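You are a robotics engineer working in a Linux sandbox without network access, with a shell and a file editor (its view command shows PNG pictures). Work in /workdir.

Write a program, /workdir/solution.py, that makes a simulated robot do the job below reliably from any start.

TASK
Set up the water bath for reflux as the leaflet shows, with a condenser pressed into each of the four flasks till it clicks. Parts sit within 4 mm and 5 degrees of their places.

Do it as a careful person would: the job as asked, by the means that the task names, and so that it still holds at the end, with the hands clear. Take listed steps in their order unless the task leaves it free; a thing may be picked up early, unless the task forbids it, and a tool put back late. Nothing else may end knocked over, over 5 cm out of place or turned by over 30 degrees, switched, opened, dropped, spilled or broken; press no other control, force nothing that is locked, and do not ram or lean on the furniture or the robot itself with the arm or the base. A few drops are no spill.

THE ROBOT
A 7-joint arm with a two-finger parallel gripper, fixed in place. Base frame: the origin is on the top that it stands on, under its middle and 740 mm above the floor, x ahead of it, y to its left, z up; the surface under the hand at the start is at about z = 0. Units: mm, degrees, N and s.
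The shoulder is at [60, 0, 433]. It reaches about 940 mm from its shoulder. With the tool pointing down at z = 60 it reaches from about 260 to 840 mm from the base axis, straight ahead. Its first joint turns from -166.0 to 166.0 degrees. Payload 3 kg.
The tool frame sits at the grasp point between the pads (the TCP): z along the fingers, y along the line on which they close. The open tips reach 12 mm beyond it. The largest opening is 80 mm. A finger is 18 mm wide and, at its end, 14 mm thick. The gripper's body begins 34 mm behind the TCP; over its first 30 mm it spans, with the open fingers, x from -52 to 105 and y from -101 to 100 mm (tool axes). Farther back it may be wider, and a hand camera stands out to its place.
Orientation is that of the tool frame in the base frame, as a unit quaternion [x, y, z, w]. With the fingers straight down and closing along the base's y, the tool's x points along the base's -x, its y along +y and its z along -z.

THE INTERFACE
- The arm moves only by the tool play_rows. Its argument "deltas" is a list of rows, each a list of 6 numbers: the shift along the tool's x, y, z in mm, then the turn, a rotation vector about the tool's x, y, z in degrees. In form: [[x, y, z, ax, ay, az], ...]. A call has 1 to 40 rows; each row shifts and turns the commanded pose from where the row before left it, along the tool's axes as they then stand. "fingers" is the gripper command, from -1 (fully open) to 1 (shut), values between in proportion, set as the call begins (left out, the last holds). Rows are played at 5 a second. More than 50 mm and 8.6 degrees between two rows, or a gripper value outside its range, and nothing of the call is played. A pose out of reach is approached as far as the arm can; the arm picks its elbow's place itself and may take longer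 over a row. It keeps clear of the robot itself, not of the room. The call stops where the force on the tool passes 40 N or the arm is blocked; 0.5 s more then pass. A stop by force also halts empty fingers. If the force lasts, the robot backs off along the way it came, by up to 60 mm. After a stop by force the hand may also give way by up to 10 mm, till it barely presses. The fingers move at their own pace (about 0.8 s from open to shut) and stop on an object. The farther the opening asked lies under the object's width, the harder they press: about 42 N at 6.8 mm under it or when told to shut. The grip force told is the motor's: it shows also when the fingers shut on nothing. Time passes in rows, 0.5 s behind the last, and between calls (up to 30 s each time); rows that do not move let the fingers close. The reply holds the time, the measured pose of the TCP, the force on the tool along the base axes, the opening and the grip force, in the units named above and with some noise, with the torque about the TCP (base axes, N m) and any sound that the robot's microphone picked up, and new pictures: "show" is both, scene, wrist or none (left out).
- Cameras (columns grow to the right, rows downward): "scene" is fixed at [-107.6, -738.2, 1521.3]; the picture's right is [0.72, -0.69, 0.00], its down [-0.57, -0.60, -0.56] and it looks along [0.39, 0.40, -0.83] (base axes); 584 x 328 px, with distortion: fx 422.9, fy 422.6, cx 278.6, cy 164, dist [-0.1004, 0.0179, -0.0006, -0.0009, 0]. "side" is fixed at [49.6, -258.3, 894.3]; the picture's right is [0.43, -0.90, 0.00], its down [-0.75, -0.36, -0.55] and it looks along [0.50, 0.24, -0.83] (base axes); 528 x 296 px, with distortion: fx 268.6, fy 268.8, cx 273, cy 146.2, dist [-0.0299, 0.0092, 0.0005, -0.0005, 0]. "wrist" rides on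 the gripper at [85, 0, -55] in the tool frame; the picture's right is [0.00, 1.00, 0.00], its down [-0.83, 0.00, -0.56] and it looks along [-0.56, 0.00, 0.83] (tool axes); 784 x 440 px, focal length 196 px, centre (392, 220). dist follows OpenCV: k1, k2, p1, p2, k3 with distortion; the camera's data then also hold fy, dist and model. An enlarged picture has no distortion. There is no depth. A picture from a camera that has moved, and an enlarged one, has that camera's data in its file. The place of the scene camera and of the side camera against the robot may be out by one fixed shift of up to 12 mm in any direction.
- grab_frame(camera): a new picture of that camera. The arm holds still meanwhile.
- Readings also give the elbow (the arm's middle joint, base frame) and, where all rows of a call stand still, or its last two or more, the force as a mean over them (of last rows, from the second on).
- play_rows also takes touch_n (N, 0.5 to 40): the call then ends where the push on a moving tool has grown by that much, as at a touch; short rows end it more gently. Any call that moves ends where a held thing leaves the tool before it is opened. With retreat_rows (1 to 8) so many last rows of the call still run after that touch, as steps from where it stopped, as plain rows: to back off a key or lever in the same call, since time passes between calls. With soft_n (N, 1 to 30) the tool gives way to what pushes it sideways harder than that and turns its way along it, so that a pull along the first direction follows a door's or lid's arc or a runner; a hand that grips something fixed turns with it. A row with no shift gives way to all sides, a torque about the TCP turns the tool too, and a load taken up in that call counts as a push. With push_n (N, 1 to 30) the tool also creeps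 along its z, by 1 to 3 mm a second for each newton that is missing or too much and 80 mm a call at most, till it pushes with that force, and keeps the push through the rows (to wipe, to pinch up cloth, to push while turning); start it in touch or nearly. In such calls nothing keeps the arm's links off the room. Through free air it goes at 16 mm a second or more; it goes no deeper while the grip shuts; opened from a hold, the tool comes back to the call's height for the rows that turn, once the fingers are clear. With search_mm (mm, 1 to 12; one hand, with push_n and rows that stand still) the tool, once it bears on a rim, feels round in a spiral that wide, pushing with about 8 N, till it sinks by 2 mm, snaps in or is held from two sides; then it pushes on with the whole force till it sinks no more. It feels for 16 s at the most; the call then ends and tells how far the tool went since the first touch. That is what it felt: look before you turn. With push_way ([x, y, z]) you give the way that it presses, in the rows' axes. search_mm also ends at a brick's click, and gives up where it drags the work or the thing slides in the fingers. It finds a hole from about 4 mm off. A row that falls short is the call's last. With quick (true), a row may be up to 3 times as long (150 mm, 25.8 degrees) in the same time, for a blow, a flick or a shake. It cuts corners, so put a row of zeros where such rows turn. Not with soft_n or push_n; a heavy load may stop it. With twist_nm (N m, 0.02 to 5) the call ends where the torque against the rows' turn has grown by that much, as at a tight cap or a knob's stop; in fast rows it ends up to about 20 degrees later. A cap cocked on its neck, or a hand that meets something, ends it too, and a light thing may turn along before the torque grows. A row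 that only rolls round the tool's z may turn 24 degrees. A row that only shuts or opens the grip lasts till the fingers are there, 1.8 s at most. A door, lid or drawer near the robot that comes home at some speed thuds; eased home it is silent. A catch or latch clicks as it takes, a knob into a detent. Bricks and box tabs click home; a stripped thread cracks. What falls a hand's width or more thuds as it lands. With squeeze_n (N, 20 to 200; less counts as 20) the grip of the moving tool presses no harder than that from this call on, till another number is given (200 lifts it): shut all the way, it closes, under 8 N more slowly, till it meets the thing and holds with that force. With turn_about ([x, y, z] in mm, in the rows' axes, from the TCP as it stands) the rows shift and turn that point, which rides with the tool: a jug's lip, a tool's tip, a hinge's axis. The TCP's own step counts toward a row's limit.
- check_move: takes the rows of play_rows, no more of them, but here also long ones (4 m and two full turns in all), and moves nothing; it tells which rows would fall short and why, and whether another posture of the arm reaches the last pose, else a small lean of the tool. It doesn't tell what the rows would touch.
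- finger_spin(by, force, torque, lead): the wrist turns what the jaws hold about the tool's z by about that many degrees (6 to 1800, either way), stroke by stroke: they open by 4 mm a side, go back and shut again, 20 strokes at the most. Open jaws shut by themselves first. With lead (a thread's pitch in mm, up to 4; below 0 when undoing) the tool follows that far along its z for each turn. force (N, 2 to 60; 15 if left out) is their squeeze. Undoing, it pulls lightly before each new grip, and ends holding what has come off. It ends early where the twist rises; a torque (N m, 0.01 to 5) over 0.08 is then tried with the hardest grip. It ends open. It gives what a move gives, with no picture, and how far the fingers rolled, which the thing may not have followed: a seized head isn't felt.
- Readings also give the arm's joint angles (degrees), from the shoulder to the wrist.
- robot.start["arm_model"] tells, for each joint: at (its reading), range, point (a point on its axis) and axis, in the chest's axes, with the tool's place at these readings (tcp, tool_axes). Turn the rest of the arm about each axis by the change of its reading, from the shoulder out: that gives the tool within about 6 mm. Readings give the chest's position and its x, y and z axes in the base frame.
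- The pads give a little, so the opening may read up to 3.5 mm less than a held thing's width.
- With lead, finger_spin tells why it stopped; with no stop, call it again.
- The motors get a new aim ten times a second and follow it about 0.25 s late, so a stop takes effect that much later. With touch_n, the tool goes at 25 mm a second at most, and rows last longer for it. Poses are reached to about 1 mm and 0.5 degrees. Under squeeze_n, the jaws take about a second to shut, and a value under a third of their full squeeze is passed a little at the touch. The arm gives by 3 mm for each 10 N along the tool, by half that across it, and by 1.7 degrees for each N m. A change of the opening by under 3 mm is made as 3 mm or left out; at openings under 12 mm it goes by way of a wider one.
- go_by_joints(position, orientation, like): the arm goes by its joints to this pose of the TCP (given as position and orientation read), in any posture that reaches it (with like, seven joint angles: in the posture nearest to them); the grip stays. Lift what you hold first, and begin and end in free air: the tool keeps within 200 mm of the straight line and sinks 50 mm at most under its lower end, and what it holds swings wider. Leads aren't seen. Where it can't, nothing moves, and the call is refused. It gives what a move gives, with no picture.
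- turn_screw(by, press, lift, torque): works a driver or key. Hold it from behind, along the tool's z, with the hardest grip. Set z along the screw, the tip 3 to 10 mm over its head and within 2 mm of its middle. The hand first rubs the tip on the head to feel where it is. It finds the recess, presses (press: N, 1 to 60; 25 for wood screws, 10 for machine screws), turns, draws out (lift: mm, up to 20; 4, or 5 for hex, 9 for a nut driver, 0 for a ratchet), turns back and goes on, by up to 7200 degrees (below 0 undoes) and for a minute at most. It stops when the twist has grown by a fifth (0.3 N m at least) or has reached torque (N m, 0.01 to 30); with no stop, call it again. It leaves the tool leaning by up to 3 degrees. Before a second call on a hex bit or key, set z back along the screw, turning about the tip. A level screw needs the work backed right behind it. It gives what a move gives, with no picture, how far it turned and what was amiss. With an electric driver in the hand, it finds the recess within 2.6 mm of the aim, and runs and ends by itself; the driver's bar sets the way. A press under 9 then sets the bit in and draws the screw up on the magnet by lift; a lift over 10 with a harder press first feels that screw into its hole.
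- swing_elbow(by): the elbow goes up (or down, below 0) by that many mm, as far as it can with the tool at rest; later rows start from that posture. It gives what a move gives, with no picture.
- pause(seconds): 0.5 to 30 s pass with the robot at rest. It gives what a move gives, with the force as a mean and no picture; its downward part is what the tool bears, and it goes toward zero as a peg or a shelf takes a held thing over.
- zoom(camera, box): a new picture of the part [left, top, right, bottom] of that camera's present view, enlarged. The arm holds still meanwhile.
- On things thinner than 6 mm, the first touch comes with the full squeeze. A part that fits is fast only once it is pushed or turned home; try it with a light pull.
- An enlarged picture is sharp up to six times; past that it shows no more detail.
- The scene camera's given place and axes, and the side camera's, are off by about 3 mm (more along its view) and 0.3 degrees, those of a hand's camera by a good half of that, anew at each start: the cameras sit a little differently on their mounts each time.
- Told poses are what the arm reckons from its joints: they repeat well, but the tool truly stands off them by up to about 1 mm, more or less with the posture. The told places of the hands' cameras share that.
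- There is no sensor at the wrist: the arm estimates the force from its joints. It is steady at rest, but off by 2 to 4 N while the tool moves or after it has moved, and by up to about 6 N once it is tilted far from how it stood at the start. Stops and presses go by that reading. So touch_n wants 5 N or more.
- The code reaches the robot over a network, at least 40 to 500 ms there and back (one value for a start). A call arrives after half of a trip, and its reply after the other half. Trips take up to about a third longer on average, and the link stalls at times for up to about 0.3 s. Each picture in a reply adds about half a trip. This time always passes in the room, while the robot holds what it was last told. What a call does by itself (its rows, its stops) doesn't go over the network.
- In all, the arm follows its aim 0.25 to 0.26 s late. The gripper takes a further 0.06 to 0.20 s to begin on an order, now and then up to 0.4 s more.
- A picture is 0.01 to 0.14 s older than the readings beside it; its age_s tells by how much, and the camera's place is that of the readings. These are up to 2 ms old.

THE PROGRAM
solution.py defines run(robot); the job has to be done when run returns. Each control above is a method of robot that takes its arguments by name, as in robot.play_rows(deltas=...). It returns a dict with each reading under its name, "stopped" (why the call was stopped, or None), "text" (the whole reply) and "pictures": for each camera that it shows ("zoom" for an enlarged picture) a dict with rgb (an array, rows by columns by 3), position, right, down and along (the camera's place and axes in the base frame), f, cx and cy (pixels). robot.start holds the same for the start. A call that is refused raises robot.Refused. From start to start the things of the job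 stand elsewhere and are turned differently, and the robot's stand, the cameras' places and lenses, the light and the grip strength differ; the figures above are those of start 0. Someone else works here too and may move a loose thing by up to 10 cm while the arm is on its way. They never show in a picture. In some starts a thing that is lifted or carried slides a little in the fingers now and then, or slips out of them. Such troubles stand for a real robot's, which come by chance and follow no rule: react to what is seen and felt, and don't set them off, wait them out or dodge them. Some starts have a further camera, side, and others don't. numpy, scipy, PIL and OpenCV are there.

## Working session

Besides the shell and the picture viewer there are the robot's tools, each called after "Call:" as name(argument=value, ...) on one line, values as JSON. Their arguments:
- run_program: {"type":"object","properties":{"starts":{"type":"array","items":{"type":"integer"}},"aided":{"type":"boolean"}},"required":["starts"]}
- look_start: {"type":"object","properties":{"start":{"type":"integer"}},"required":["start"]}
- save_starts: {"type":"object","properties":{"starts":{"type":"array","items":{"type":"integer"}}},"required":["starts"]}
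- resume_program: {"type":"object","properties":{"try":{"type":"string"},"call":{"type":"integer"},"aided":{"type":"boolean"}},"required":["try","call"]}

Start 0 reads:
time: 0.0
position: [438.2, 208.2, 343.7]
orientation: [0.0, 1.0, 0.0, 0.0]
contact_force: [0.0, 0.0, 0.0]
moment: [0.0, 0.0, 0.0]
finger_gap: 80.0
gripper_force: 0.1
joint angles: [7.0, -13.7, 22.0, 146.9, 7.1, 46.1, 23.5]
elbow: [55.9, 30.9, 758.0]
chest position: [-0.2, -0.1, 433.0]
chest axes: [[1.0, -0.0004, 0.0], [0.0004, 1.0, 0.0], [0.0, 0.0, 1.0]]
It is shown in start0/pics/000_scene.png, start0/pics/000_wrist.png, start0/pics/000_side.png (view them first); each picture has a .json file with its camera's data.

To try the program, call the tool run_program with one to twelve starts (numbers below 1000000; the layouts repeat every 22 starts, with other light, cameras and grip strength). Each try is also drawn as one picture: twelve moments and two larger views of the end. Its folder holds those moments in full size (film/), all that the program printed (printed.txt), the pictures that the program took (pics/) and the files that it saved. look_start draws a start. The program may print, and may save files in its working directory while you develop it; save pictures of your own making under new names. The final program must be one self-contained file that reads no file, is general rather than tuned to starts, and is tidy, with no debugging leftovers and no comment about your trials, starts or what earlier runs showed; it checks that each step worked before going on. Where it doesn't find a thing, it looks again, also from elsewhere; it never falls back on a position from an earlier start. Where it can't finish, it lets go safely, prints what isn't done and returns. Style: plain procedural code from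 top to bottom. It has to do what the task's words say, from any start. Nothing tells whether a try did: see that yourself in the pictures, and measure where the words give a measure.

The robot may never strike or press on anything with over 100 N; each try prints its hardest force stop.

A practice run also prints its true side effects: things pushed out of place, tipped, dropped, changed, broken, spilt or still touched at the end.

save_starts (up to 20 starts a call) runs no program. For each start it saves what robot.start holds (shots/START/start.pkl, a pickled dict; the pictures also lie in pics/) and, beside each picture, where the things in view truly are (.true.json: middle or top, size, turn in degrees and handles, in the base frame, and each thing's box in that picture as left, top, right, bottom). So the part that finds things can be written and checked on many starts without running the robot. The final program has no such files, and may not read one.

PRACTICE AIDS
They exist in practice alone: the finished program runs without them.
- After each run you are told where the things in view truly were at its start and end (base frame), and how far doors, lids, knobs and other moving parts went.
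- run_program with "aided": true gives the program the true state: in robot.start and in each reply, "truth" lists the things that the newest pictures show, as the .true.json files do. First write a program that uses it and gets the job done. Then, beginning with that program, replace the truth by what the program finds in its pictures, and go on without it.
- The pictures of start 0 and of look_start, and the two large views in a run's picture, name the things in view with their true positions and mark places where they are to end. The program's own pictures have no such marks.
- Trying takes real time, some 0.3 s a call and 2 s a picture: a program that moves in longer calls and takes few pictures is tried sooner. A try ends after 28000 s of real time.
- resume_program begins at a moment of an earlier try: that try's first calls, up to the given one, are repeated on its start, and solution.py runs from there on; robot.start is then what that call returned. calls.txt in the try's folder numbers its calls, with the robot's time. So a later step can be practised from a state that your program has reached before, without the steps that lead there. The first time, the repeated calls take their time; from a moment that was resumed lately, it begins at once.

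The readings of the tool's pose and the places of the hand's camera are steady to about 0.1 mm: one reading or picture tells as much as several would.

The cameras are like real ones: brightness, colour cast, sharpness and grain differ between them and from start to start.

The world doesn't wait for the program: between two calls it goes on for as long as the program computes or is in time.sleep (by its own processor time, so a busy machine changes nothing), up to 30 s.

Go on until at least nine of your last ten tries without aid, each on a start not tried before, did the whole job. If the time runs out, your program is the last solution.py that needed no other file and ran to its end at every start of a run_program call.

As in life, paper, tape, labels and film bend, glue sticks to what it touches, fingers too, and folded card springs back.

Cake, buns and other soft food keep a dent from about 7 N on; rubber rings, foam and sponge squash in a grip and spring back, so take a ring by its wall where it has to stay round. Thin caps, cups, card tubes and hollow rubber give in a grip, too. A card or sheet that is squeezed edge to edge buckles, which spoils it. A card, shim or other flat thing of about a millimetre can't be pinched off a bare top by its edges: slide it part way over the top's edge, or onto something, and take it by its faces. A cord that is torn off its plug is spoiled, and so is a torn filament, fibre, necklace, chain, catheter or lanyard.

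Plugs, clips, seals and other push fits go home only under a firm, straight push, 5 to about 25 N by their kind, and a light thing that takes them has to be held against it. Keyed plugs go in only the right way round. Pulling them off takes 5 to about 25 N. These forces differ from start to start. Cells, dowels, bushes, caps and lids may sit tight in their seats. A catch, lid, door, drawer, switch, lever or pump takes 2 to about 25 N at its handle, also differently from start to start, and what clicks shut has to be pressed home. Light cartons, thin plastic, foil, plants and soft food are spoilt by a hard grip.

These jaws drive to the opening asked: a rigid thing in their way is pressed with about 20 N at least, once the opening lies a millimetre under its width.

```bash
cd /workdir; ls -laR . | head -50; cat start0/pics/*.json; nproc; free -g; python3 -c "import cv2, scipy, numpy; print(cv2.__version__, scipy.__version__, numpy.__version__)"
```

```text
.:
total 16
drwxr-xr-x  4 agent agent 4096 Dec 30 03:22 .
drwxr-xr-x 22 root  root  4096 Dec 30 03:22 ..
drwxr-xr-x  2 agent agent 4096 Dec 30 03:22 pics
drwxr-xr-x  3 agent agent 4096 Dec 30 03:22 start0

./pics:
total 8
drwxr-xr-x 2 agent agent 4096 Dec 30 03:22 .
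drwxr-xr-x 4 agent agent 4096 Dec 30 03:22 ..

./start0:
total 12
drwxr-xr-x 3 agent agent 4096 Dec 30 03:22 .
drwxr-xr-x 4 agent agent 4096 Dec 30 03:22 ..
drwxr-xr-x 2 agent agent 4096 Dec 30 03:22 pics

./start0/pics:
total 1084
drwxr-xr-x 2 agent agent   4096 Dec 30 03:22 .
drwxr-xr-x 3 agent agent   4096 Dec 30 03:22 ..
-rw-r--r-- 1 agent agent    275 Jan  1  1970 000_scene.json
-rw-r--r-- 1 agent agent 322649 Jan  1  1970 000_scene.png
-rw-r--r-- 1 agent agent    271 Jan  1  1970 000_side.json
-rw-r--r-- 1 agent agent 258646 Jan  1  1970 000_side.png
-rw-r--r-- 1 agent agent    193 Jan  1  1970 000_wrist.json
-rw-r--r-- 1 agent agent 501631 Jan  1  1970 000_wrist.png
{"position": [-107.6, -738.2, 1521.3], "right": [0.72, -0.694, 0.0], "down": [-0.5743, -0.5958, -0.5615], "along": [0.3896, 0.4042, -0.8275], "f": 422.9, "cx": 278.6, "cy": 164.0, "fy": 422.6, "dist": [-0.1004, 0.0179, -0.0006, -0.0009, 0], "model": "radial", "age_s": 0.028}{"position": [49.6, -258.3, 894.3], "right": [0.4283, -0.9036, 0.0], "down": [-0.754, -0.3574, -0.5511], "along": [0.498, 0.236, -0.8344], "f": 268.6, "cx": 273.0, "cy": 146.2, "fy": 268.8, "dist": [-0.0299, 0.0092, 0.0005, -0.0005, 0], "model": "radial", "age_s": 0.014}{"position": [353.6, 209.0, 398.2], "right": [0.0016, 1.0, 0.0008], "down": [0.8265, -0.0017, 0.5629], "along": [0.5629, -0.0003, -0.8265], "f": 195.8, "cx": 392.0, "cy": 220.0, "age_s": 0.044}2
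               total        used        free      shared  buff/cache   available
Mem:               3           0           3           0           0           3
Swap:              0           0           0
4.12.0 1.16.1 2.3.5
```

View /workdir/start0/pics/000_scene.png

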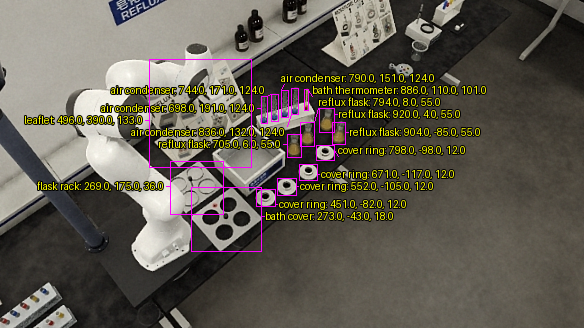

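View /workdir/start0/pics/000_wrist.png

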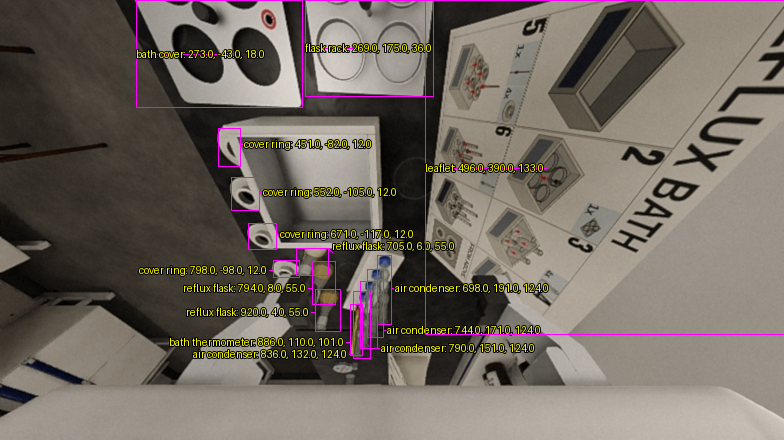

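View /workdir/start0/pics/000_side.png

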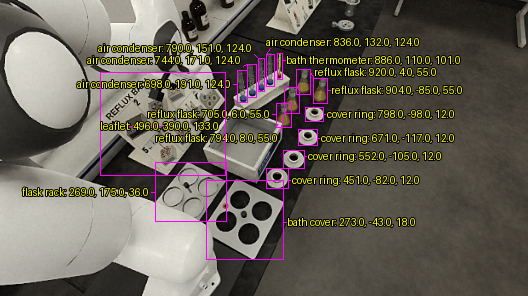

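Call:
save_starts(starts=[0,1,2,3,4,5,6,7,8,9,10,11,12,13,14,15,16,17,18,19])

```text
shots/0: start.pkl, pics/000_scene.true.json, pics/000_wrist.true.json, pics/000_side.true.json
shots/1: start.pkl, pics/000_scene.true.json, pics/000_wrist.true.json, pics/000_side.true.json
shots/2: start.pkl, pics/000_scene.true.json, pics/000_wrist.true.json, pics/000_side.true.json
shots/3: start.pkl, pics/000_scene.true.json, pics/000_wrist.true.json, pics/000_side.true.json
shots/4: start.pkl, pics/000_scene.true.json, pics/000_wrist.true.json, pics/000_side.true.json
shots/5: start.pkl, pics/000_scene.true.json, pics/000_wrist.true.json, pics/000_side.true.json
shots/6: start.pkl, pics/000_scene.true.json, pics/000_wrist.true.json, pics/000_side.true.json
shots/7: start.pkl, pics/000_scene.true.json, pics/000_wrist.true.json, pics/000_side.true.json
shots/8: start.pkl, pics/000_scene.true.json, pics/000_wrist.true.json, pics/000_side.true.json
shots/9: start.pkl, pics/000_scene.true.json, pics/000_wrist.true.json, pics/000_side.true.json
shots/10: start.pkl, pics/000_scene.true.json, pics/000_wrist.true.json, pics/000_side.true.json
shots/11: start.pkl, pics/000_scene.true.json, pics/000_wrist.true.json, pics/000_side.true.json
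shots/12: start.pkl, pics/000_scene.true.json, pics/000_wrist.true.json, pics/000_side.true.json
shots/13: start.pkl, pics/000_scene.true.json, pics/000_wrist.true.json, pics/000_side.true.json
shots/14: start.pkl, pics/000_scene.true.json, pics/000_wrist.true.json, pics/000_side.true.json
shots/15: start.pkl, pics/000_scene.true.json, pics/000_wrist.true.json, pics/000_side.true.json
shots/16: start.pkl, pics/000_scene.true.json, pics/000_wrist.true.json, pics/000_side.true.json
shots/17: start.pkl, pics/000_scene.true.json, pics/000_wrist.true.json, pics/000_side.true.json
shots/18: start.pkl, pics/000_scene.true.json, pics/000_wrist.true.json, pics/000_side.true.json
shots/19: start.pkl, pics/000_scene.true.json, pics/000_wrist.true.json, pics/000_side.true.json
```

Call:
save_starts(starts=[20,21])

```text
shots/20: start.pkl, pics/000_scene.true.json, pics/000_wrist.true.json, pics/000_side.true.json
shots/21: start.pkl, pics/000_scene.true.json, pics/000_wrist.true.json, pics/000_side.true.json
```

```bash
cd /workdir; ls shots shots/0 shots/0/pics; cat shots/0/pics/000_scene.true.json; echo; python3 -c "
import pickle
d=pickle.load(open('shots/0/start.pkl','rb'))
for k,v in d.items():
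    if k=='pictures':
        for c,p in v.items(): print(c,{a:(b if a!='rgb' else b.shape) for a,b in p.items()})
    else: print(k,v)
"
```

```text
shots:
0
1
10
11
12
13
14
15
16
17
18
19
2
20
21
3
4
5
6
7
8
9

shots/0:
pics
start.pkl

shots/0/pics:
000_scene.json
000_scene.png
000_scene.true.json
000_side.json
000_side.png
000_side.true.json
000_wrist.json
000_wrist.png
000_wrist.true.json
{"time_s": 0.0, "things": [{"name": "flask rack", "centre": [269.0, 175.0, 36.0], "size": [192.0, 176.0, 72.0], "yaw": -2.0, "tilt": 0, "foot_top_z": [0.0, 72.0], "box": [170, 161, 223, 214]}, {"name": "bath cover", "centre": [273.0, -43.0, 18.0], "size": [214.0, 198.0, 36.0], "yaw": -2.0, "tilt": 0, "foot_top_z": [0.0, 36.0], "box": [191, 187, 261, 251]}, {"name": "reflux flask", "centre": [705.0, 6.0, 55.0], "size": [64.0, 64.0, 110.0], "yaw": -179.0, "tilt": 0, "foot_top_z": [0.0, 110.0], "box": [287, 134, 301, 157]}, {"name": "cover ring", "centre": [451.0, -82.0, 12.0], "size": [78.0, 78.0, 23.0], "yaw": 177.0, "tilt": 0, "foot_top_z": [0.0, 23.0], "box": [256, 189, 275, 206]}, {"name": "reflux flask", "centre": [794.0, 8.0, 55.0], "size": [64.0, 64.0, 110.0], "yaw": 169.0, "tilt": 0, "foot_top_z": [0.0, 110.0], "box": [300, 122, 314, 146]}, {"name": "cover ring", "centre": [552.0, -105.0, 12.0], "size": [78.0, 78.0, 23.0], "yaw": 172.0, "tilt": 0, "foot_top_z": [0.0, 23.0], "box": [277, 178, 296, 195]}, {"name": "reflux flask", "centre": [920.0, 4.0, 55.0], "size": [64.0, 64.0, 110.0], "yaw": 175.0, "tilt": 0, "foot_top_z": [0.0, 110.0], "box": [319, 108, 334, 132]}, {"name": "cover ring", "centre": [671.0, -117.0, 12.0], "size": [78.0, 78.0, 23.0], "yaw": -178.0, "tilt": 0, "foot_top_z": [0.0, 23.0], "box": [299, 164, 317, 180]}, {"name": "reflux flask", "centre": [904.0, -85.0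, 55.0], "size": [64.0, 64.0, 110.0], "yaw": -173.0, "tilt": 0, "foot_top_z": [0.0, 110.0], "box": [332, 122, 345, 144]}, {"name": "cover ring", "centre": [798.0, -98.0, 12.0], "size": [78.0, 78.0, 23.0], "yaw": 171.0, "tilt": 0, "foot_top_z": [0.0, 23.0], "box": [316, 145, 334, 160]}, {"name": "bath thermometer", "centre": [886.0, 110.0, 101.0], "size": [18.0, 18.0, 181.0], "yaw": 157.0, "tilt": 0, "foot_top_z": [10.0, 191.0], "box": [304, 89, 308, 110]}, {"name": "air condenser", "centre": [698.0, 191.0, 124.0], "size": [30.0, 30.0, 176.0], "yaw": 157.0, "tilt": 0, "foot_top_z": [36.0, 212.0], "box": [261, 96, 267, 123]}, {"name": "air condenser", "centre": [744.0, 171.0, 124.0], "size": [30.0, 30.0, 176.0], "yaw": 157.0, "tilt": 0, "foot_top_z": [36.0, 212.0], "box": [271, 94, 278, 121]}, {"name": "air condenser", "centre": [790.0, 151.0, 124.0], "size": [30.0, 30.0, 176.0], "yaw": 157.0, "tilt": 0, "foot_top_z": [36.0, 212.0], "box": [281, 90, 288, 117]}, {"name": "air condenser", "centre": [836.0, 132.0, 124.0], "size": [30.0, 30.0, 176.0], "yaw": 157.0, "tilt": 0, "foot_top_z": [36.0, 212.0], "box": [291, 88, 298, 114]}, {"name": "leaflet", "centre": [496.0, 390.0, 133.0], "size": [420.0, 193.0, 265.0], "yaw": 0.0, "tilt": 0, "foot_top_z": [0.0, 265.0], "box": [149, 59, 251, 167]}]}
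stopped None
text time: 0.0
position: [438.2, 208.2, 343.7]
orientation: [0.0, 1.0, 0.0, 0.0]
contact_force: [0.0, 0.0, 0.0]
moment: [0.0, 0.0, 0.0]
finger_gap: 80.0
gripper_force: 0.1
joint angles: [7.0, -13.7, 22.0, 146.9, 7.1, 46.1, 23.5]
elbow: [55.9, 30.9, 758.0]
chest position: [-0.2, -0.1, 433.0]
chest axes: [[1.0, -0.0004, 0.0], [0.0004, 1.0, 0.0], [0.0, 0.0, 1.0]]
time 0.0
position [438.2, 208.2, 343.7]
orientation [0.0, 1.0, 0.0, 0.0]
contact_force [0.0, 0.0, 0.0]
moment [0.0, 0.0, 0.0]
finger_gap 80.0
gripper_force 0.1
joint angles [7.0, -13.7, 22.0, 146.9, 7.1, 46.1, 23.5]
elbow [55.9, 30.9, 758.0]
chest position [-0.2, -0.1, 433.0]
chest axes [[1.0, -0.0004, 0.0], [0.0004, 1.0, 0.0], [0.0, 0.0, 1.0]]
scene {'position': array([-107.6, -738.2, 1521.3]), 'right': array([ 0.72 , -0.694,  0.   ]), 'down': array([-0.5743, -0.5958, -0.5615]), 'along': array([ 0.3896,  0.4042, -0.8275]), 'f': 422.9, 'cx': 278.6, 'cy': 164.0, 'fy': 422.6, 'dist': array([-0.1004,  0.0179, -0.0006, -0.0009,  0.    ]), 'model': 'radial', 'age_s': 0.028, 'rgb': (328, 584, 3)}
wrist {'position': array([353.6, 209. , 398.2]), 'right': array([1.6e-03, 1.0e+00, 8.0e-04]), 'down': array([ 0.8265, -0.0017,  0.5629]), 'along': array([ 5.629e-01, -3.000e-04, -8.265e-01]), 'f': 195.8, 'cx': 392.0, 'cy': 220.0, 'age_s': 0.044, 'rgb': (440, 784, 3)}
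side {'position': array([  49.6, -258.3,  894.3]), 'right': array([ 0.4283, -0.9036,  0.    ]), 'down': array([-0.754 , -0.3574, -0.5511]), 'along': array([ 0.498 ,  0.236 , -0.8344]), 'f': 268.6, 'cx': 273.0, 'cy': 146.2, 'fy': 268.8, 'dist': array([-0.0299,  0.0092,  0.0005, -0.0005,  0.    ]), 'model': 'radial', 'age_s': 0.014, 'rgb': (296, 528, 3)}
arm_model {'at': [7.02, -13.67, 21.99, 146.85, 7.13, 46.07, 23.5], 'range': [[-164.0, 164.0], [-99.0, 99.0], [-164.0, 164.0], [6.0, 174.0], [-164.0, 164.0], [-33.0, 179.0], [-209.0, 119.0]], 'point': [[60.0, 0.0, 0.0], [60.0, 0.0, 0.0], [-14.1, -9.1, 307.1], [55.9, 30.6, 325.2], [357.5, 173.0, 117.8], [357.5, 173.0, 117.8], [438.1, 208.2, 10.8]], 'axis': [[0.0, 0.0, 1.0], [-0.1222, 0.9925, 0.0], [-0.2346, -0.0289, 0.9717], [-0.4744, 0.8758, -0.0885], [0.6604, 0.2876, -0.6937], [-0.3986, 0.9171, 0.0008], [-0.0003, 0.0008, -1.0]], 'slides': [False, False, False, False, False, False, False], 'tcp': [438.1, 208.3, -89.2], 'tool_axes': [[-1.0, 0.0002, 0.0003], [0.0002, 1.0, 0.0008], [-0.0003, 0.0008, -1.0]]}
```

```bash
cd /workdir; python3 -c "
import pickle,json,glob
for s in range(22):
    d=pickle.load(open(f'shots/{s}/start.pkl','rb'))
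    print('=====',s,d['position'],d['orientation'],d['joint angles'],d['chest position'])
    for c,p in d['pictures'].items(): print('  ',c,p['position'],p['along'],p['f'],p['rgb'].shape, p.get('dist'))
    T={}
    for f in glob.glob(f'shots/{s}/pics/*.true.json'):
        for t in json.load(open(f))['things']:
            T[(t['name'],tuple(t['centre']))]=t
    by={}
    for k in sorted(T):
        t=T[k]; by.setdefault(t['name'],[]).append((tuple(int(v) for v in t['centre']),int(t['yaw'])))
    for k in by: print('     ',k,by[k], [t['size'] for t in T.values() if t['name']==k][0])
" > summary.txt; head -c 29000 summary.txt
```

```text
===== 0 [438.2, 208.2, 343.7] [0.0, 1.0, 0.0, 0.0] [7.0, -13.7, 22.0, 146.9, 7.1, 46.1, 23.5] [-0.2, -0.1, 433.0]
   scene [-107.6 -738.2 1521.3] [ 0.3896  0.4042 -0.8275] 422.9 (328, 584, 3) [-0.1004  0.0179 -0.0006 -0.0009  0.    ]
   wrist [353.6 209.  398.2] [ 5.629e-01 -3.000e-04 -8.265e-01] 195.8 (440, 784, 3) None
   side [  49.6 -258.3  894.3] [ 0.498   0.236  -0.8344] 268.6 (296, 528, 3) [-0.0299  0.0092  0.0005 -0.0005  0.    ]
      air condenser [((698, 191, 124), 157), ((744, 171, 124), 157), ((790, 151, 124), 157), ((836, 132, 124), 157)] [30.0, 30.0, 176.0]
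      bath cover [((273, -43, 18), -2)] [214.0, 198.0, 36.0]
      bath thermometer [((886, 110, 101), 157)] [18.0, 18.0, 181.0]
      cover ring [((451, -82, 12), 177), ((552, -105, 12), 172), ((671, -117, 12), -178), ((798, -98, 12), 171)] [78.0, 78.0, 23.0]
      flask rack [((269, 175, 36), -2)] [192.0, 176.0, 72.0]
      leaflet [((496, 390, 133), 0)] [420.0, 193.0, 265.0]
      reflux flask [((705, 6, 55), -179), ((794, 8, 55), 169), ((904, -85, 55), -173), ((920, 4, 55), 175)] [64.0, 64.0, 110.0]
===== 1 [78.5, 411.9, 342.1] [0.0, 1.0, 0.0, 0.0] [66.4, -17.0, 21.5, 150.3, 8.6, 45.9, 81.0] [0.0, 0.1, 433.1]
   scene [1361.4  468.6  981.5] [-0.7417 -0.0745 -0.6666] 422.9 (328, 584, 3) [-0.1004  0.0179 -0.0006 -0.0009  0.    ]
   wrist [ -6.  411.3 396.8] [ 5.616e-01  2.000e-04 -8.274e-01] 195.8 (440, 784, 3) None
   side [ 215.9 -242.7  806.5] [ 0.1853  0.6195 -0.7628] 277.8 (296, 528, 3) [-0.0299  0.0092  0.0005 -0.0005  0.    ]
      air condenser [((280, 625, 124), -155), ((325, 645, 124), -155), ((371, 666, 124), -155), ((416, 687, 124), -155)] [30.0, 30.0, 176.0]
      bath cover [((239, 156, 18), 47)] [214.0, 198.0, 36.0]
      bath thermometer [((466, 710, 101), -155)] [18.0, 18.0, 181.0]
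      cover ring [((404, 248, 12), -141), ((464, 327, 12), -135), ((570, 401, 12), -134), ((638, 483, 12), -144)] [78.0, 78.0, 23.0]
      flask rack [((56, 318, 36), 51)] [192.0, 176.0, 72.0]
      leaflet [((86, 673, 133), 43)] [420.0, 193.0, 265.0]
      reflux flask [((456, 473, 55), -108), ((515, 586, 55), -99), ((614, 661, 55), -140), ((724, 564, 55), -145)] [64.0, 64.0, 110.0]
===== 2 [470.3, 249.6, 284.6] [0.001, 1.0, 0.0, 0.0] [31.0, 2.0, 0.4, 140.6, 0.0, 37.5, 31.4] [0.1, 0.1, 433.0]
   scene [  53.6 -301.5  894.4] [ 0.4868  0.2751 -0.8291] 304.5 (328, 584, 3) [-0.1004  0.0179 -0.0006 -0.0009  0.    ]
   wrist [384.4 250.1 339.2] [ 5.622e-01 -8.000e-04 -8.270e-01] 195.8 (440, 784, 3) None
   side [1179.8 -519.6 1164.1] [-0.4679  0.401  -0.7875] 386.7 (296, 528, 3) [-0.0299  0.0092  0.0005 -0.0005  0.    ]
      air condenser [((692, 162, 124), -161), ((739, 178, 124), -161), ((787, 195, 124), -161), ((834, 211, 124), -161)] [30.0, 30.0, 176.0]
      bath cover [((267, -39, 18), 6)] [214.0, 198.0, 36.0]
      bath thermometer [((886, 230, 101), -161)] [18.0, 18.0, 181.0]
      cover ring [((447, -116, 12), -178), ((565, -100, 12), -177), ((676, -85, 12), -160), ((813, -104, 12), -164)] [78.0, 78.0, 23.0]
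      flask rack [((308, 192, 36), 0)] [192.0, 176.0, 72.0]
      leaflet [((475, 415, 133), -2)] [420.0, 193.0, 265.0]
      reflux flask [((695, 24, 55), -179), ((782, 34, 55), 166), ((923, -109, 55), 168), ((928, 15, 55), -177)] [64.0, 64.0, 110.0]
===== 3 [521.5, 164.7, 381.8] [0.001, 1.0, 0.0, 0.0] [17.2, -6.4, 2.4, 133.8, 0.4, 52.7, 19.5] [0.0, -0.0, 433.2]
   scene [  24.  -309.7  872. ] [ 0.5096  0.2814 -0.8131] 310.2 (328, 584, 3) [-0.1004  0.0179 -0.0006 -0.0009  0.    ]
   wrist [435.7 164.5 436.7] [ 0.5608 -0.0009 -0.828 ] 195.8 (440, 784, 3) None
   side [1385.5 -716.3  827. ] [-0.6274  0.5711 -0.5293] 392.9 (296, 528, 3) [-0.0299  0.0092  0.0005 -0.0005  0.    ]
      air condenser [((727, 176, 124), 177), ((777, 174, 124), 177), ((827, 171, 124), 177), ((877, 169, 124), 177)] [30.0, 30.0, 176.0]
      bath cover [((259, -41, 18), -3)] [214.0, 198.0, 36.0]
      bath thermometer [((932, 166, 101), 177)] [18.0, 18.0, 181.0]
      cover ring [((439, -84, 12), 156), ((562, -108, 12), -165), ((676, -67, 12), -169), ((804, -107, 12), -177)] [78.0, 78.0, 23.0]
      flask rack [((257, 181, 36), -8)] [192.0, 176.0, 72.0]
      leaflet [((456, 398, 133), -1)] [420.0, 193.0, 265.0]
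      reflux flask [((691, 66, 55), -155), ((795, 18, 55), -164), ((887, 39, 55), -179), ((921, -84, 55), -165)] [64.0, 64.0, 110.0]
===== 4 [232.1, -325.1, 329.0] [0.0, 1.0, 0.0, 0.0] [-61.8, -22.5, -0.3, 158.8, -0.1, 43.7, -62.0] [0.0, 0.0, 433.0]
   scene [1164.9 -624.   705.9] [-0.6405  0.4459 -0.6253] 343.8 (328, 584, 3) [-0.1004  0.0179 -0.0006 -0.0009  0.    ]
   wrist [ 147.5 -324.7  383.6] [ 5.622e-01  8.000e-04 -8.270e-01] 195.8 (440, 784, 3) None
   side [1701.2 -942.4 1122.4] [-0.6846  0.4394 -0.5816] 392.9 (296, 528, 3) [-0.0299  0.0092  0.0005 -0.0005  0.    ]
      air condenser [((696, -61, 124), -175), ((746, -57, 124), -175), ((795, -52, 124), -175), ((845, -48, 124), -175)] [30.0, 30.0, 176.0]
      bath cover [((216, -252, 18), -2)] [214.0, 198.0, 36.0]
      bath thermometer [((900, -43, 101), -175)] [18.0, 18.0, 181.0]
      cover ring [((437, -296, 12), 155), ((571, -271, 12), -176), ((681, -311, 12), -173), ((793, -309, 12), 176)] [78.0, 78.0, 23.0]
      flask rack [((308, -34, 36), 1)] [192.0, 176.0, 72.0]
      reflux flask [((676, -176, 55), 170), ((783, -164, 55), -169), ((892, -295, 55), -159), ((900, -184, 55), -177)] [64.0, 64.0, 110.0]
===== 5 [484.6, 103.2, 345.8] [0.001, 1.0, 0.0, 0.0] [12.1, -12.0, 1.6, 145.8, 0.5, 46.2, 13.4] [0.1, -0.1, 433.0]
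   scene [1054.1 -341.9  879.9] [-0.5407  0.3139 -0.7805] 309.4 (328, 584, 3) [-0.1004  0.0179 -0.0006 -0.0009  0.    ]
   wrist [399.1 102.4 400.3] [ 5.612e-01  2.000e-04 -8.277e-01] 195.8 (440, 784, 3) None
   side [  48.7 -372.7  879.6] [ 0.4726  0.3523 -0.8078] 287.0 (296, 528, 3) [-0.0299  0.0092  0.0005 -0.0005  0.    ]
      air condenser [((668, 197, 124), 161), ((715, 180, 124), 161), ((762, 164, 124), 161), ((810, 148, 124), 161)] [30.0, 30.0, 176.0]
      bath cover [((236, -30, 18), 0)] [214.0, 198.0, 36.0]
      bath thermometer [((861, 130, 101), 161)] [18.0, 18.0, 181.0]
      cover ring [((415, -112, 12), -171), ((540, -79, 12), 170), ((664, -117, 12), -171), ((767, -98, 12), 174)] [78.0, 78.0, 23.0]
      flask rack [((255, 190, 36), 3)] [192.0, 176.0, 72.0]
      leaflet [((419, 418, 133), -1)] [420.0, 193.0, 265.0]
      reflux flask [((668, 5, 55), 162), ((779, -7, 55), 180), ((889, -89, 55), 165), ((916, 6, 55), -169)] [64.0, 64.0, 110.0]
===== 6 [277.3, 341.0, 299.3] [0.001, 1.0, 0.0, 0.0] [56.1, -11.8, 1.5, 154.1, 0.5, 37.8, 57.2] [0.0, -0.0, 433.2]
   scene [1056.3 -530.7  759.8] [-0.5135  0.5769 -0.6353] 373.0 (328, 584, 3) [-0.1004  0.0179 -0.0006 -0.0009  0.    ]
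   wrist [192.5 341.6 353.7] [ 0.5624  0.001  -0.8269] 195.8 (440, 784, 3) None
   side [1462.7 -966.5 1215.2] [-0.5241  0.5889 -0.6153] 392.9 (296, 528, 3) [-0.0299  0.0092  0.0005 -0.0005  0.    ]
      air condenser [((583, 232, 124), 175), ((632, 228, 124), 175), ((682, 223, 124), 175), ((732, 219, 124), 175)] [30.0, 30.0, 176.0]
      bath cover [((270, -43, 18), -8)] [214.0, 198.0, 36.0]
      bath thermometer [((787, 214, 101), 175)] [18.0, 18.0, 181.0]
      cover ring [((448, -93, 12), -179), ((552, -84, 12), -166), ((681, -50, 12), -169), ((826, -53, 12), 145)] [78.0, 78.0, 23.0]
      flask rack [((290, 184, 36), -4)] [192.0, 176.0, 72.0]
      leaflet [((508, 402, 133), -2)] [420.0, 193.0, 265.0]
      reflux flask [((667, 62, 55), 168), ((774, 76, 55), -163), ((918, 123, 55), 156), ((937, -11, 55), -168)] [64.0, 64.0, 110.0]
===== 7 [484.8, 14.3, 321.1] [0.0, 1.0, 0.0, 0.0] [0.2, -11.2, 1.8, 149.3, 0.5, 41.9, 1.6] [0.1, -0.0, 432.9]
   scene [1398.3 -661.4  838.8] [-0.6452  0.5186 -0.561 ] 422.9 (328, 584, 3) [-0.1004  0.0179 -0.0006 -0.0009  0.    ]
   wrist [400.   14.8 375.6] [ 5.632e-01  5.000e-04 -8.264e-01] 195.8 (440, 784, 3) None
   side [1909.3 -370.6 1043.6] [-0.8169  0.2183 -0.5339] 392.9 (296, 528, 3) [-0.0299  0.0092  0.0005 -0.0005  0.    ]
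      air condenser [((682, 153, 124), -172), ((732, 159, 124), -172), ((781, 166, 124), -172), ((831, 173, 124), -172)] [30.0, 30.0, 176.0]
      bath cover [((264, -59, 18), 2)] [214.0, 198.0, 36.0]
      bath thermometer [((885, 181, 101), -172)] [18.0, 18.0, 181.0]
      cover ring [((454, -94, 12), 172), ((559, -115, 12), -178), ((680, -60, 12), 173), ((785, -83, 12), 179)] [78.0, 78.0, 23.0]
      flask rack [((239, 192, 36), 7)] [192.0, 176.0, 72.0]
      leaflet [((588, 379, 133), 3)] [420.0, 193.0, 265.0]
      reflux flask [((677, 38, 55), 165), ((792, 16, 55), -179), ((883, -109, 55), 157), ((922, 15, 55), 176)] [64.0, 64.0, 110.0]
===== 8 [460.5, -149.4, 308.3] [0.0, 1.0, 0.0, 0.0] [21.3, -12.3, -42.8, 149.3, -12.8, 40.6, -11.0] [-0.0, 0.1, 433.1]
   scene [1465.4 -607.5  799.7] [-0.7149  0.4796 -0.5088] 422.9 (328, 584, 3) [-0.1004  0.0179 -0.0006 -0.0009  0.    ]
   wrist [ 375.2 -148.6  363. ] [ 5.620e-01  5.000e-04 -8.272e-01] 195.8 (440, 784, 3) None
   side [1413.6 -573.7 1483.6] [-0.5177  0.3479 -0.7817] 392.9 (296, 528, 3) [-0.0299  0.0092  0.0005 -0.0005  0.    ]
      air condenser [((611, 236, 124), -178), ((661, 238, 124), -178), ((711, 240, 124), -178), ((761, 242, 124), -178)] [30.0, 30.0, 176.0]
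      bath cover [((281, -10, 18), 0)] [214.0, 198.0, 36.0]
      bath thermometer [((816, 245, 101), -178)] [18.0, 18.0, 181.0]
      cover ring [((451, -87, 12), -170), ((560, -73, 12), 175), ((671, -124, 12), -180), ((705, -18, 12), 180)] [78.0, 78.0, 23.0]
      flask rack [((248, 195, 36), -2)] [192.0, 176.0, 72.0]
      reflux flask [((670, 134, 55), 164), ((780, 106, 55), 166), ((903, 77, 55), -174), ((933, -11, 55), 177)] [64.0, 64.0, 110.0]
===== 9 [464.8, -138.9, 338.1] [0.0, 1.0, 0.0, 0.0] [10.9, -14.7, -30.2, 147.8, -10.3, 45.4, -11.2] [0.2, 0.1, 433.1]
   scene [1030.7 -445.5  848.8] [-0.4629  0.4748 -0.7485] 322.1 (328, 584, 3) [-0.1004  0.0179 -0.0006 -0.0009  0.    ]
   wrist [ 379.4 -138.9  392.9] [ 0.5633  0.0009 -0.8264] 195.8 (440, 784, 3) None
   side [1427.7 -795.6 1380.1] [-0.4962  0.48   -0.7234] 392.9 (296, 528, 3) [-0.0299  0.0092  0.0005 -0.0005  0.    ]
      air condenser [((711, 195, 124), 177), ((761, 192, 124), 177), ((811, 189, 124), 177), ((861, 186, 124), 177)] [30.0, 30.0, 176.0]
      bath cover [((246, -47, 18), 3)] [214.0, 198.0, 36.0]
      bath thermometer [((916, 183, 101), 177)] [18.0, 18.0, 181.0]
      cover ring [((435, -72, 12), -163), ((547, -123, 12), 180), ((663, -119, 12), 176), ((792, -107, 12), 179)] [78.0, 78.0, 23.0]
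      flask rack [((272, 174, 36), 3)] [192.0, 176.0, 72.0]
      reflux flask [((671, 77, 55), 160), ((796, 23, 55), 174), ((913, 35, 55), -166), ((931, -111, 55), -175)] [64.0, 64.0, 110.0]
===== 10 [468.7, 125.4, 381.0] [0.001, 1.0, 0.0, 0.0] [15.2, -17.1, 1.9, 145.0, 0.7, 52.0, 16.6] [0.0, -0.0, 432.8]
   scene [1316.6 -240.6  631.2] [-0.7766  0.2628 -0.5725] 350.2 (328, 584, 3) [-0.1004  0.0179 -0.0006 -0.0009  0.    ]
   wrist [383.  126.1 435.8] [ 0.5617 -0.0012 -0.8274] 195.8 (440, 784, 3) None
   side [  92.6 -285.9  906.3] [ 0.4715  0.2656 -0.8409] 275.3 (296, 528, 3) [-0.0299  0.0092  0.0005 -0.0005  0.    ]
      air condenser [((735, 153, 124), -163), ((782, 168, 124), -163), ((830, 182, 124), -163), ((878, 197, 124), -163)] [30.0, 30.0, 176.0]
      bath cover [((281, -20, 18), 1)] [214.0, 198.0, 36.0]
      bath thermometer [((930, 214, 101), -163)] [18.0, 18.0, 181.0]
      cover ring [((463, -77, 12), 179), ((562, -91, 12), 177), ((679, -96, 12), -174), ((804, -111, 12), 169)] [78.0, 78.0, 23.0]
      flask rack [((297, 193, 36), 1)] [192.0, 176.0, 72.0]
      leaflet [((476, 411, 133), -1)] [420.0, 193.0, 265.0]
      reflux flask [((691, 8, 55), 167), ((787, -2, 55), 180), ((923, 26, 55), 149), ((931, -91, 55), -177)] [64.0, 64.0, 110.0]
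===== 11 [383.1, -369.9, 347.6] [0.0, 1.0, 0.0, 0.0] [-47.7, -3.2, -1.1, 135.7, -0.1, 47.5, -48.8] [-0.2, 0.1, 433.0]
   scene [  516.8 -1193.2   712.1] [-0.2693  0.6672 -0.6945] 335.8 (328, 584, 3) [-0.1004  0.0179 -0.0006 -0.0009  0.    ]
   wrist [ 297.6 -370.4  402.2] [ 5.628e-01 -1.000e-04 -8.265e-01] 195.8 (440, 784, 3) None
   side [  848.6 -2076.1  1536.7] [-0.2577  0.7139 -0.651 ] 392.9 (296, 528, 3) [-0.0299  0.0092  0.0005 -0.0005  0.    ]
      air condenser [((59, -247, 124), -89), ((60, -347, 124), -89), ((60, -297, 124), -89), ((61, -397, 124), -89)] [30.0, 30.0, 176.0]
      bath cover [((308, -787, 18), 92)] [214.0, 198.0, 36.0]
      bath thermometer [((58, -192, 101), -89)] [18.0, 18.0, 181.0]
      cover ring [((320, -614, 12), -90), ((327, -498, 12), -86), ((347, -269, 12), -90), ((360, -381, 12), -107)] [78.0, 78.0, 23.0]
      flask rack [((67, -824, 36), 94)] [192.0, 176.0, 72.0]
      reflux flask [((159, -269, 55), -84), ((162, -392, 55), -119), ((225, -147, 55), -101), ((363, -181, 55), -92)] [64.0, 64.0, 110.0]
===== 12 [385.3, 152.2, 346.8] [0.0, 1.0, -0.001, 0.0] [23.3, -26.5, 2.0, 159.0, 1.1, 47.6, 24.2] [-0.1, 0.0, 433.0]
   scene [1079.5 -453.7  763.2] [-0.5509  0.452  -0.7016] 348.6 (328, 584, 3) [-0.1004  0.0179 -0.0006 -0.0009  0.    ]
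   wrist [300.7 153.1 401.3] [ 5.611e-01 -2.000e-04 -8.278e-01] 195.8 (440, 784, 3) None
   side [1612.8 -877.  1100.3] [-0.6322  0.5124 -0.5812] 392.9 (296, 528, 3) [-0.0299  0.0092  0.0005 -0.0005  0.    ]
      air condenser [((687, 155, 124), 169), ((737, 145, 124), 169), ((786, 136, 124), 169), ((835, 126, 124), 169)] [30.0, 30.0, 176.0]
      bath cover [((250, -42, 18), 0)] [214.0, 198.0, 36.0]
      bath thermometer [((889, 116, 101), 169)] [18.0, 18.0, 181.0]
      cover ring [((446, -104, 12), 175), ((569, -65, 12), 171), ((680, -104, 12), 177), ((782, -114, 12), -176)] [78.0, 78.0, 23.0]
      flask rack [((238, 176, 36), -7)] [192.0, 176.0, 72.0]
      leaflet [((504, 413, 133), 0)] [420.0, 193.0, 265.0]
      reflux flask [((688, 17, 55), -168), ((793, 5, 55), -173), ((910, 3, 55), -175), ((916, -91, 55), -179)] [64.0, 64.0, 110.0]
===== 13 [401.1, -368.8, 389.2] [0.0, 1.0, 0.0, 0.0] [-45.8, -4.9, -1.4, 130.9, -0.1, 54.1, -47.1] [0.2, -0.2, 432.8]
   scene [  402.9 -1168.1   794.1] [-0.158   0.6503 -0.7431] 304.0 (328, 584, 3) [-0.1004  0.0179 -0.0006 -0.0009  0.    ]
   wrist [ 315.8 -369.5  443.7] [ 0.5617 -0.0013 -0.8273] 195.8 (440, 784, 3) None
   side [  900.6 -1433.   1408.8] [-0.3542  0.526  -0.7732] 392.9 (296, 528, 3) [-0.0299  0.0092  0.0005 -0.0005  0.    ]
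      air condenser [((25, -373, 124), -113), ((44, -327, 124), -113), ((64, -281, 124), -113), ((83, -235, 124), -113)] [30.0, 30.0, 176.0]
      bath cover [((274, -796, 18), 96)] [214.0, 198.0, 36.0]
      bath thermometer [((104, -184, 101), -113)] [18.0, 18.0, 181.0]
      cover ring [((341, -611, 12), -97), ((341, -242, 12), -81), ((345, -492, 12), -72), ((355, -368, 12), -84)] [78.0, 78.0, 23.0]
      flask rack [((51, -821, 36), 86)] [192.0, 176.0, 72.0]
      reflux flask [((215, -262, 55), -101), ((220, -119, 55), -98), ((236, -378, 55), -62), ((355, -126, 55), -69)] [64.0, 64.0, 110.0]
===== 14 [468.4, -127.1, 350.7] [0.0, 1.0, 0.0, 0.0] [7.7, -15.6, -25.0, 147.1, -8.9, 47.4, -10.6] [0.0, -0.1, 433.1]
   scene [1116.4 -543.9  772.2] [-0.5416  0.4603 -0.7034] 354.4 (328, 584, 3) [-0.1004  0.0179 -0.0006 -0.0009  0.    ]
   wrist [ 382.8 -127.2  405.4] [ 0.5644  0.0017 -0.8255] 195.8 (440, 784, 3) None
   side [1592.6 -892.7 1234.7] [-0.6016  0.4757 -0.6417] 392.9 (296, 528, 3) [-0.0299  0.0092  0.0005 -0.0005  0.    ]
      air condenser [((725, 34, 124), -171), ((774, 42, 124), -171), ((823, 49, 124), -171), ((873, 57, 124), -171)] [30.0, 30.0, 176.0]
      bath cover [((215, -160, 18), 2)] [214.0, 198.0, 36.0]
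      bath thermometer [((927, 66, 101), -171)] [18.0, 18.0, 181.0]
      cover ring [((407, -165, 12), -169), ((534, -186, 12), 176), ((654, -213, 12), 180), ((796, -208, 12), -161)] [78.0, 78.0, 23.0]
      flask rack [((287, 86, 36), -14)] [192.0, 176.0, 72.0]
      reflux flask [((676, -77, 55), -158), ((778, -98, 55), 173), ((916, -103, 55), 163), ((919, -210, 55), -173)] [64.0, 64.0, 110.0]
===== 15 [483.5, 281.6, 309.6] [0.0, 1.0, 0.0, 0.0] [32.9, 3.3, 0.8, 134.2, -0.1, 42.6, 33.7] [-0.2, 0.0, 432.8]
   scene [1251.6  -88.2  752.7] [-0.7278  0.1067 -0.6774] 313.3 (328, 584, 3) [-0.1004  0.0179 -0.0006 -0.0009  0.    ]
   wrist [398.9 282.2 364.3] [ 5.605e-01 -8.000e-04 -8.282e-01] 195.8 (440, 784, 3) None
   side [1653.3 -652.3 1227.6] [-0.6477  0.4171 -0.6376] 392.9 (296, 528, 3) [-0.0299  0.0092  0.0005 -0.0005  0.    ]
      air condenser [((738, 230, 124), 167), ((787, 218, 124), 167), ((835, 206, 124), 167), ((884, 195, 124), 167)] [30.0, 30.0, 176.0]
      bath cover [((268, -2, 18), 6)] [214.0, 198.0, 36.0]
      bath thermometer [((937, 182, 101), 167)] [18.0, 18.0, 181.0]
      cover ring [((461, -48, 12), 179), ((573, -33, 12), 174), ((680, -62, 12), 179), ((775, -59, 12), 179)] [78.0, 78.0, 23.0]
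      flask rack [((215, 238, 36), -4)] [192.0, 176.0, 72.0]
      leaflet [((558, 441, 133), 3)] [420.0, 193.0, 265.0]
      reflux flask [((669, 74, 55), -177), ((763, 62, 55), -175), ((894, 57, 55), 158), ((927, -53, 55), 161)] [64.0, 64.0, 110.0]
===== 16 [354.2, 384.4, 326.8] [0.0, 1.0, 0.0, 0.0] [51.4, -2.3, 1.3, 138.2, 0.1, 44.1, 52.6] [0.1, -0.1, 433.0]
   scene [1073.4 -337.3  865. ] [-0.5494  0.3265 -0.7691] 306.7 (328, 584, 3) [-0.1004  0.0179 -0.0006 -0.0009  0.    ]
   wrist [268.5 385.3 381.1] [ 0.5615 -0.0013 -0.8275] 195.8 (440, 784, 3) None
   side [1506.  -629.9 1403.2] [-0.5708  0.3601 -0.7379] 392.9 (296, 528, 3) [-0.0299  0.0092  0.0005 -0.0005  0.    ]
      air condenser [((660, 189, 124), 170), ((709, 181, 124), 170), ((758, 172, 124), 170), ((808, 164, 124), 170)] [30.0, 30.0, 176.0]
      bath cover [((238, -28, 18), -4)] [214.0, 198.0, 36.0]
      bath thermometer [((862, 154, 101), 170)] [18.0, 18.0, 181.0]
      cover ring [((414, -90, 12), -174), ((567, -101, 12), 169), ((674, -102, 12), 171), ((788, -89, 12), -168)] [78.0, 78.0, 23.0]
      flask rack [((252, 198, 36), 3)] [192.0, 176.0, 72.0]
      leaflet [((413, 407, 133), -1)] [420.0, 193.0, 265.0]
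      reflux flask [((664, 55, 55), -179), ((792, 35, 55), 159), ((915, -95, 55), 166), ((921, 6, 55), 157)] [64.0, 64.0, 110.0]
===== 17 [220.8, -432.3, 295.7] [0.0, 1.0, 0.0, 0.0] [-68.2, -2.3, -1.5, 143.9, -0.1, 38.4, -69.6] [0.0, 0.0, 433.0]
   scene [ 956.2 -839.4  682.6] [-0.6377  0.4205 -0.6454] 349.5 (328, 584, 3) [-0.1004  0.0179 -0.0006 -0.0009  0.    ]
   wrist [ 135.3 -431.5  350.4] [ 5.624e-01  1.000e-04 -8.269e-01] 195.8 (440, 784, 3) None
   side [1581.2 -689.5 1242.1] [-0.7243  0.1601 -0.6707] 392.9 (296, 528, 3) [-0.0299  0.0092  0.0005 -0.0005  0.    ]
      air condenser [((-35, -337, 124), -55), ((-7, -378, 124), -55), ((22, -419, 124), -55), ((50, -460, 124), -55)] [30.0, 30.0, 176.0]
      bath cover [((563, -546, 18), 134)] [214.0, 198.0, 36.0]
      bath thermometer [((-67, -292, 101), -55)] [18.0, 18.0, 181.0]
      condenser holder [((-10, -374, 31), 125)] [260.0, 80.0, 62.0]
      cover ring [((190, -241, 12), -81), ((292, -236, 12), -49), ((372, -308, 12), -54), ((438, -398, 12), -45)] [78.0, 78.0, 23.0]
      flask rack [((426, -741, 36), 135)] [192.0, 176.0, 72.0]
      reflux flask [((55, -226, 55), -48), ((97, -306, 55), -41), ((204, -328, 55), -25), ((223, -175, 55), -21)] [64.0, 64.0, 110.0]
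===== 18 [504.2, 199.5, 372.8] [0.0, 1.0, 0.0, 0.0] [21.3, -6.2, 2.9, 135.0, 0.4, 51.2, 23.9] [0.0, -0.0, 432.9]
   scene [1063.9  471.9  808.7] [-0.6912 -0.0928 -0.7167] 322.4 (328, 584, 3) [-0.1004  0.0179 -0.0006 -0.0009  0.    ]
   wrist [418.6 199.9 427.6] [ 0.5635  0.0012 -0.8261] 195.8 (440, 784, 3) None
   side [1611.8  545.4 1315.6] [-0.7192 -0.0935 -0.6885] 392.9 (296, 528, 3) [-0.0299  0.0092  0.0005 -0.0005  0.    ]
      air condenser [((372, 598, 124), -145), ((412, 627, 124), -145), ((453, 655, 124), -145), ((494, 684, 124), -145)] [30.0, 30.0, 176.0]
      bath cover [((242, 153, 18), 44)] [214.0, 198.0, 36.0]
      bath thermometer [((539, 716, 101), -145)] [18.0, 18.0, 181.0]
      cover ring [((407, 252, 12), -135), ((473, 332, 12), -126), ((545, 420, 12), -136), ((643, 506, 12), -120)] [78.0, 78.0, 23.0]
      flask rack [((70, 306, 36), 44)] [192.0, 176.0, 72.0]
      reflux flask [((453, 494, 55), -135), ((550, 557, 55), -141), ((628, 648, 55), -120), ((709, 600, 55), -137)] [64.0, 64.0, 110.0]
===== 19 [386.7, -146.8, 386.3] [0.0, 1.0, 0.0, 0.0] [-22.2, -30.9, -2.0, 156.0, -1.3, 55.0, -23.2] [-0.2, -0.0, 432.9]
   scene [1115.  -381.1  778.5] [-0.6043  0.4117 -0.6821] 330.9 (328, 584, 3) [-0.1004  0.0179 -0.0006 -0.0009  0.    ]
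   wrist [ 301.7 -146.   441.1] [ 0.5607  0.001  -0.828 ] 195.8 (440, 784, 3) None
   side [1599.3 -684.1 1264.4] [-0.6336  0.4164 -0.652 ] 392.9 (296, 528, 3) [-0.0299  0.0092  0.0005 -0.0005  0.    ]
      air condenser [((666, 207, 124), 176), ((715, 203, 124), 176), ((765, 199, 124), 176), ((815, 195, 124), 176)] [30.0, 30.0, 176.0]
      bath cover [((264, -40, 18), 3)] [214.0, 198.0, 36.0]
      bath thermometer [((870, 191, 101), 176)] [18.0, 18.0, 181.0]
      cover ring [((457, -94, 12), 167), ((561, -89, 12), 177), ((676, -116, 12), -173), ((780, -115, 12), -173)] [78.0, 78.0, 23.0]
      flask rack [((248, 191, 36), 12)] [192.0, 176.0, 72.0]
      reflux flask [((690, 25, 55), 157), ((792, 83, 55), 164), ((822, -10, 55), -180), ((919, 23, 55), -179)] [64.0, 64.0, 110.0]
===== 20 [478.0, 81.5, 294.6] [0.001, 1.0, 0.0, 0.0] [8.5, -7.7, 2.6, 150.4, 0.6, 37.3, 10.7] [0.0, 0.2, 432.9]
   scene [1229.4 -641.9 1167.9] [-0.5217  0.3459 -0.7799] 422.9 (328, 584, 3) [-0.1004  0.0179 -0.0006 -0.0009  0.    ]
   wrist [393.7  81.6 349.3] [ 0.5623 -0.0009 -0.8269] 195.8 (440, 784, 3) None
   side [ -71.5 -366.6  902.8] [ 0.5458  0.1558 -0.8233] 255.3 (296, 528, 3) [-0.0299  0.0092  0.0005 -0.0005  0.    ]
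      air condenser [((715, -23, 124), -177), ((765, -20, 124), -177), ((815, -18, 124), -177), ((865, -15, 124), -177)] [30.0, 30.0, 176.0]
      bath cover [((193, -234, 18), 4)] [214.0, 198.0, 36.0]
      bath thermometer [((920, -13, 101), -177)] [18.0, 18.0, 181.0]
      cover ring [((383, -287, 12), -156), ((555, -295, 12), -162), ((671, -278, 12), 172), ((776, -298, 12), 177)] [78.0, 78.0, 23.0]
      flask rack [((272, -10, 36), 2)] [192.0, 176.0, 72.0]
      leaflet [((457, 211, 133), 1)] [420.0, 193.0, 265.0]
      reflux flask [((694, -172, 55), 151), ((791, -188, 55), -176), ((879, -293, 55), 163), ((906, -168, 55), 156)] [64.0, 64.0, 110.0]
===== 21 [319.0, -273.7, 306.2] [0.0, 1.0, 0.0, 0.0] [-45.9, -17.7, -0.6, 158.6, -0.3, 39.1, -46.3] [0.1, 0.1, 433.0]
   scene [1128.5 -467.9  717.3] [-0.609   0.4891 -0.6244] 339.2 (328, 584, 3) [-0.1004  0.0179 -0.0006 -0.0009  0.    ]
   wrist [ 234.7 -274.2  360.7] [ 0.5632 -0.0009 -0.8263] 195.8 (440, 784, 3) None
   side [1368.8 -653.9 1482.1] [-0.4879  0.3903 -0.7808] 392.9 (296, 528, 3) [-0.0299  0.0092  0.0005 -0.0005  0.    ]
      air condenser [((662, 238, 124), 169), ((711, 228, 124), 169), ((760, 219, 124), 169), ((809, 209, 124), 169)] [30.0, 30.0, 176.0]
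      bath cover [((261, -61, 18), -2)] [214.0, 198.0, 36.0]
      bath thermometer [((863, 198, 101), 169)] [18.0, 18.0, 181.0]
      cover ring [((440, -99, 12), -180), ((554, -85, 12), 177), ((662, -108, 12), 175), ((791, -105, 12), 167)] [78.0, 78.0, 23.0]
      flask rack [((246, 183, 36), -4)] [192.0, 176.0, 72.0]
      reflux flask [((697, 56, 55), 158), ((796, 82, 55), -173), ((901, -85, 55), 155), ((914, 13, 55), 170)] [64.0, 64.0, 110.0]
```

```bash
cd /workdir; mkdir -p v; python3 -c "
import cv2,numpy as np
ims=[cv2.imread(f'shots/{s}/pics/000_wrist.png') for s in range(6)]
ims=[cv2.resize(i,(784,440)) for i in ims]
cv2.imwrite('v/w.png',np.vstack([np.hstack(ims[i:i+2]) for i in (0,2,4)]))
ims=[cv2.imread(f'shots/{s}/pics/000_scene.png') for s in range(9)]
ims=[cv2.resize(i,(584,328)) for i in ims]
cv2.imwrite('v/s.png',np.vstack([np.hstack(ims[i:i+3]) for i in (0,3,6)]))
"
```

```text
(no output)
```

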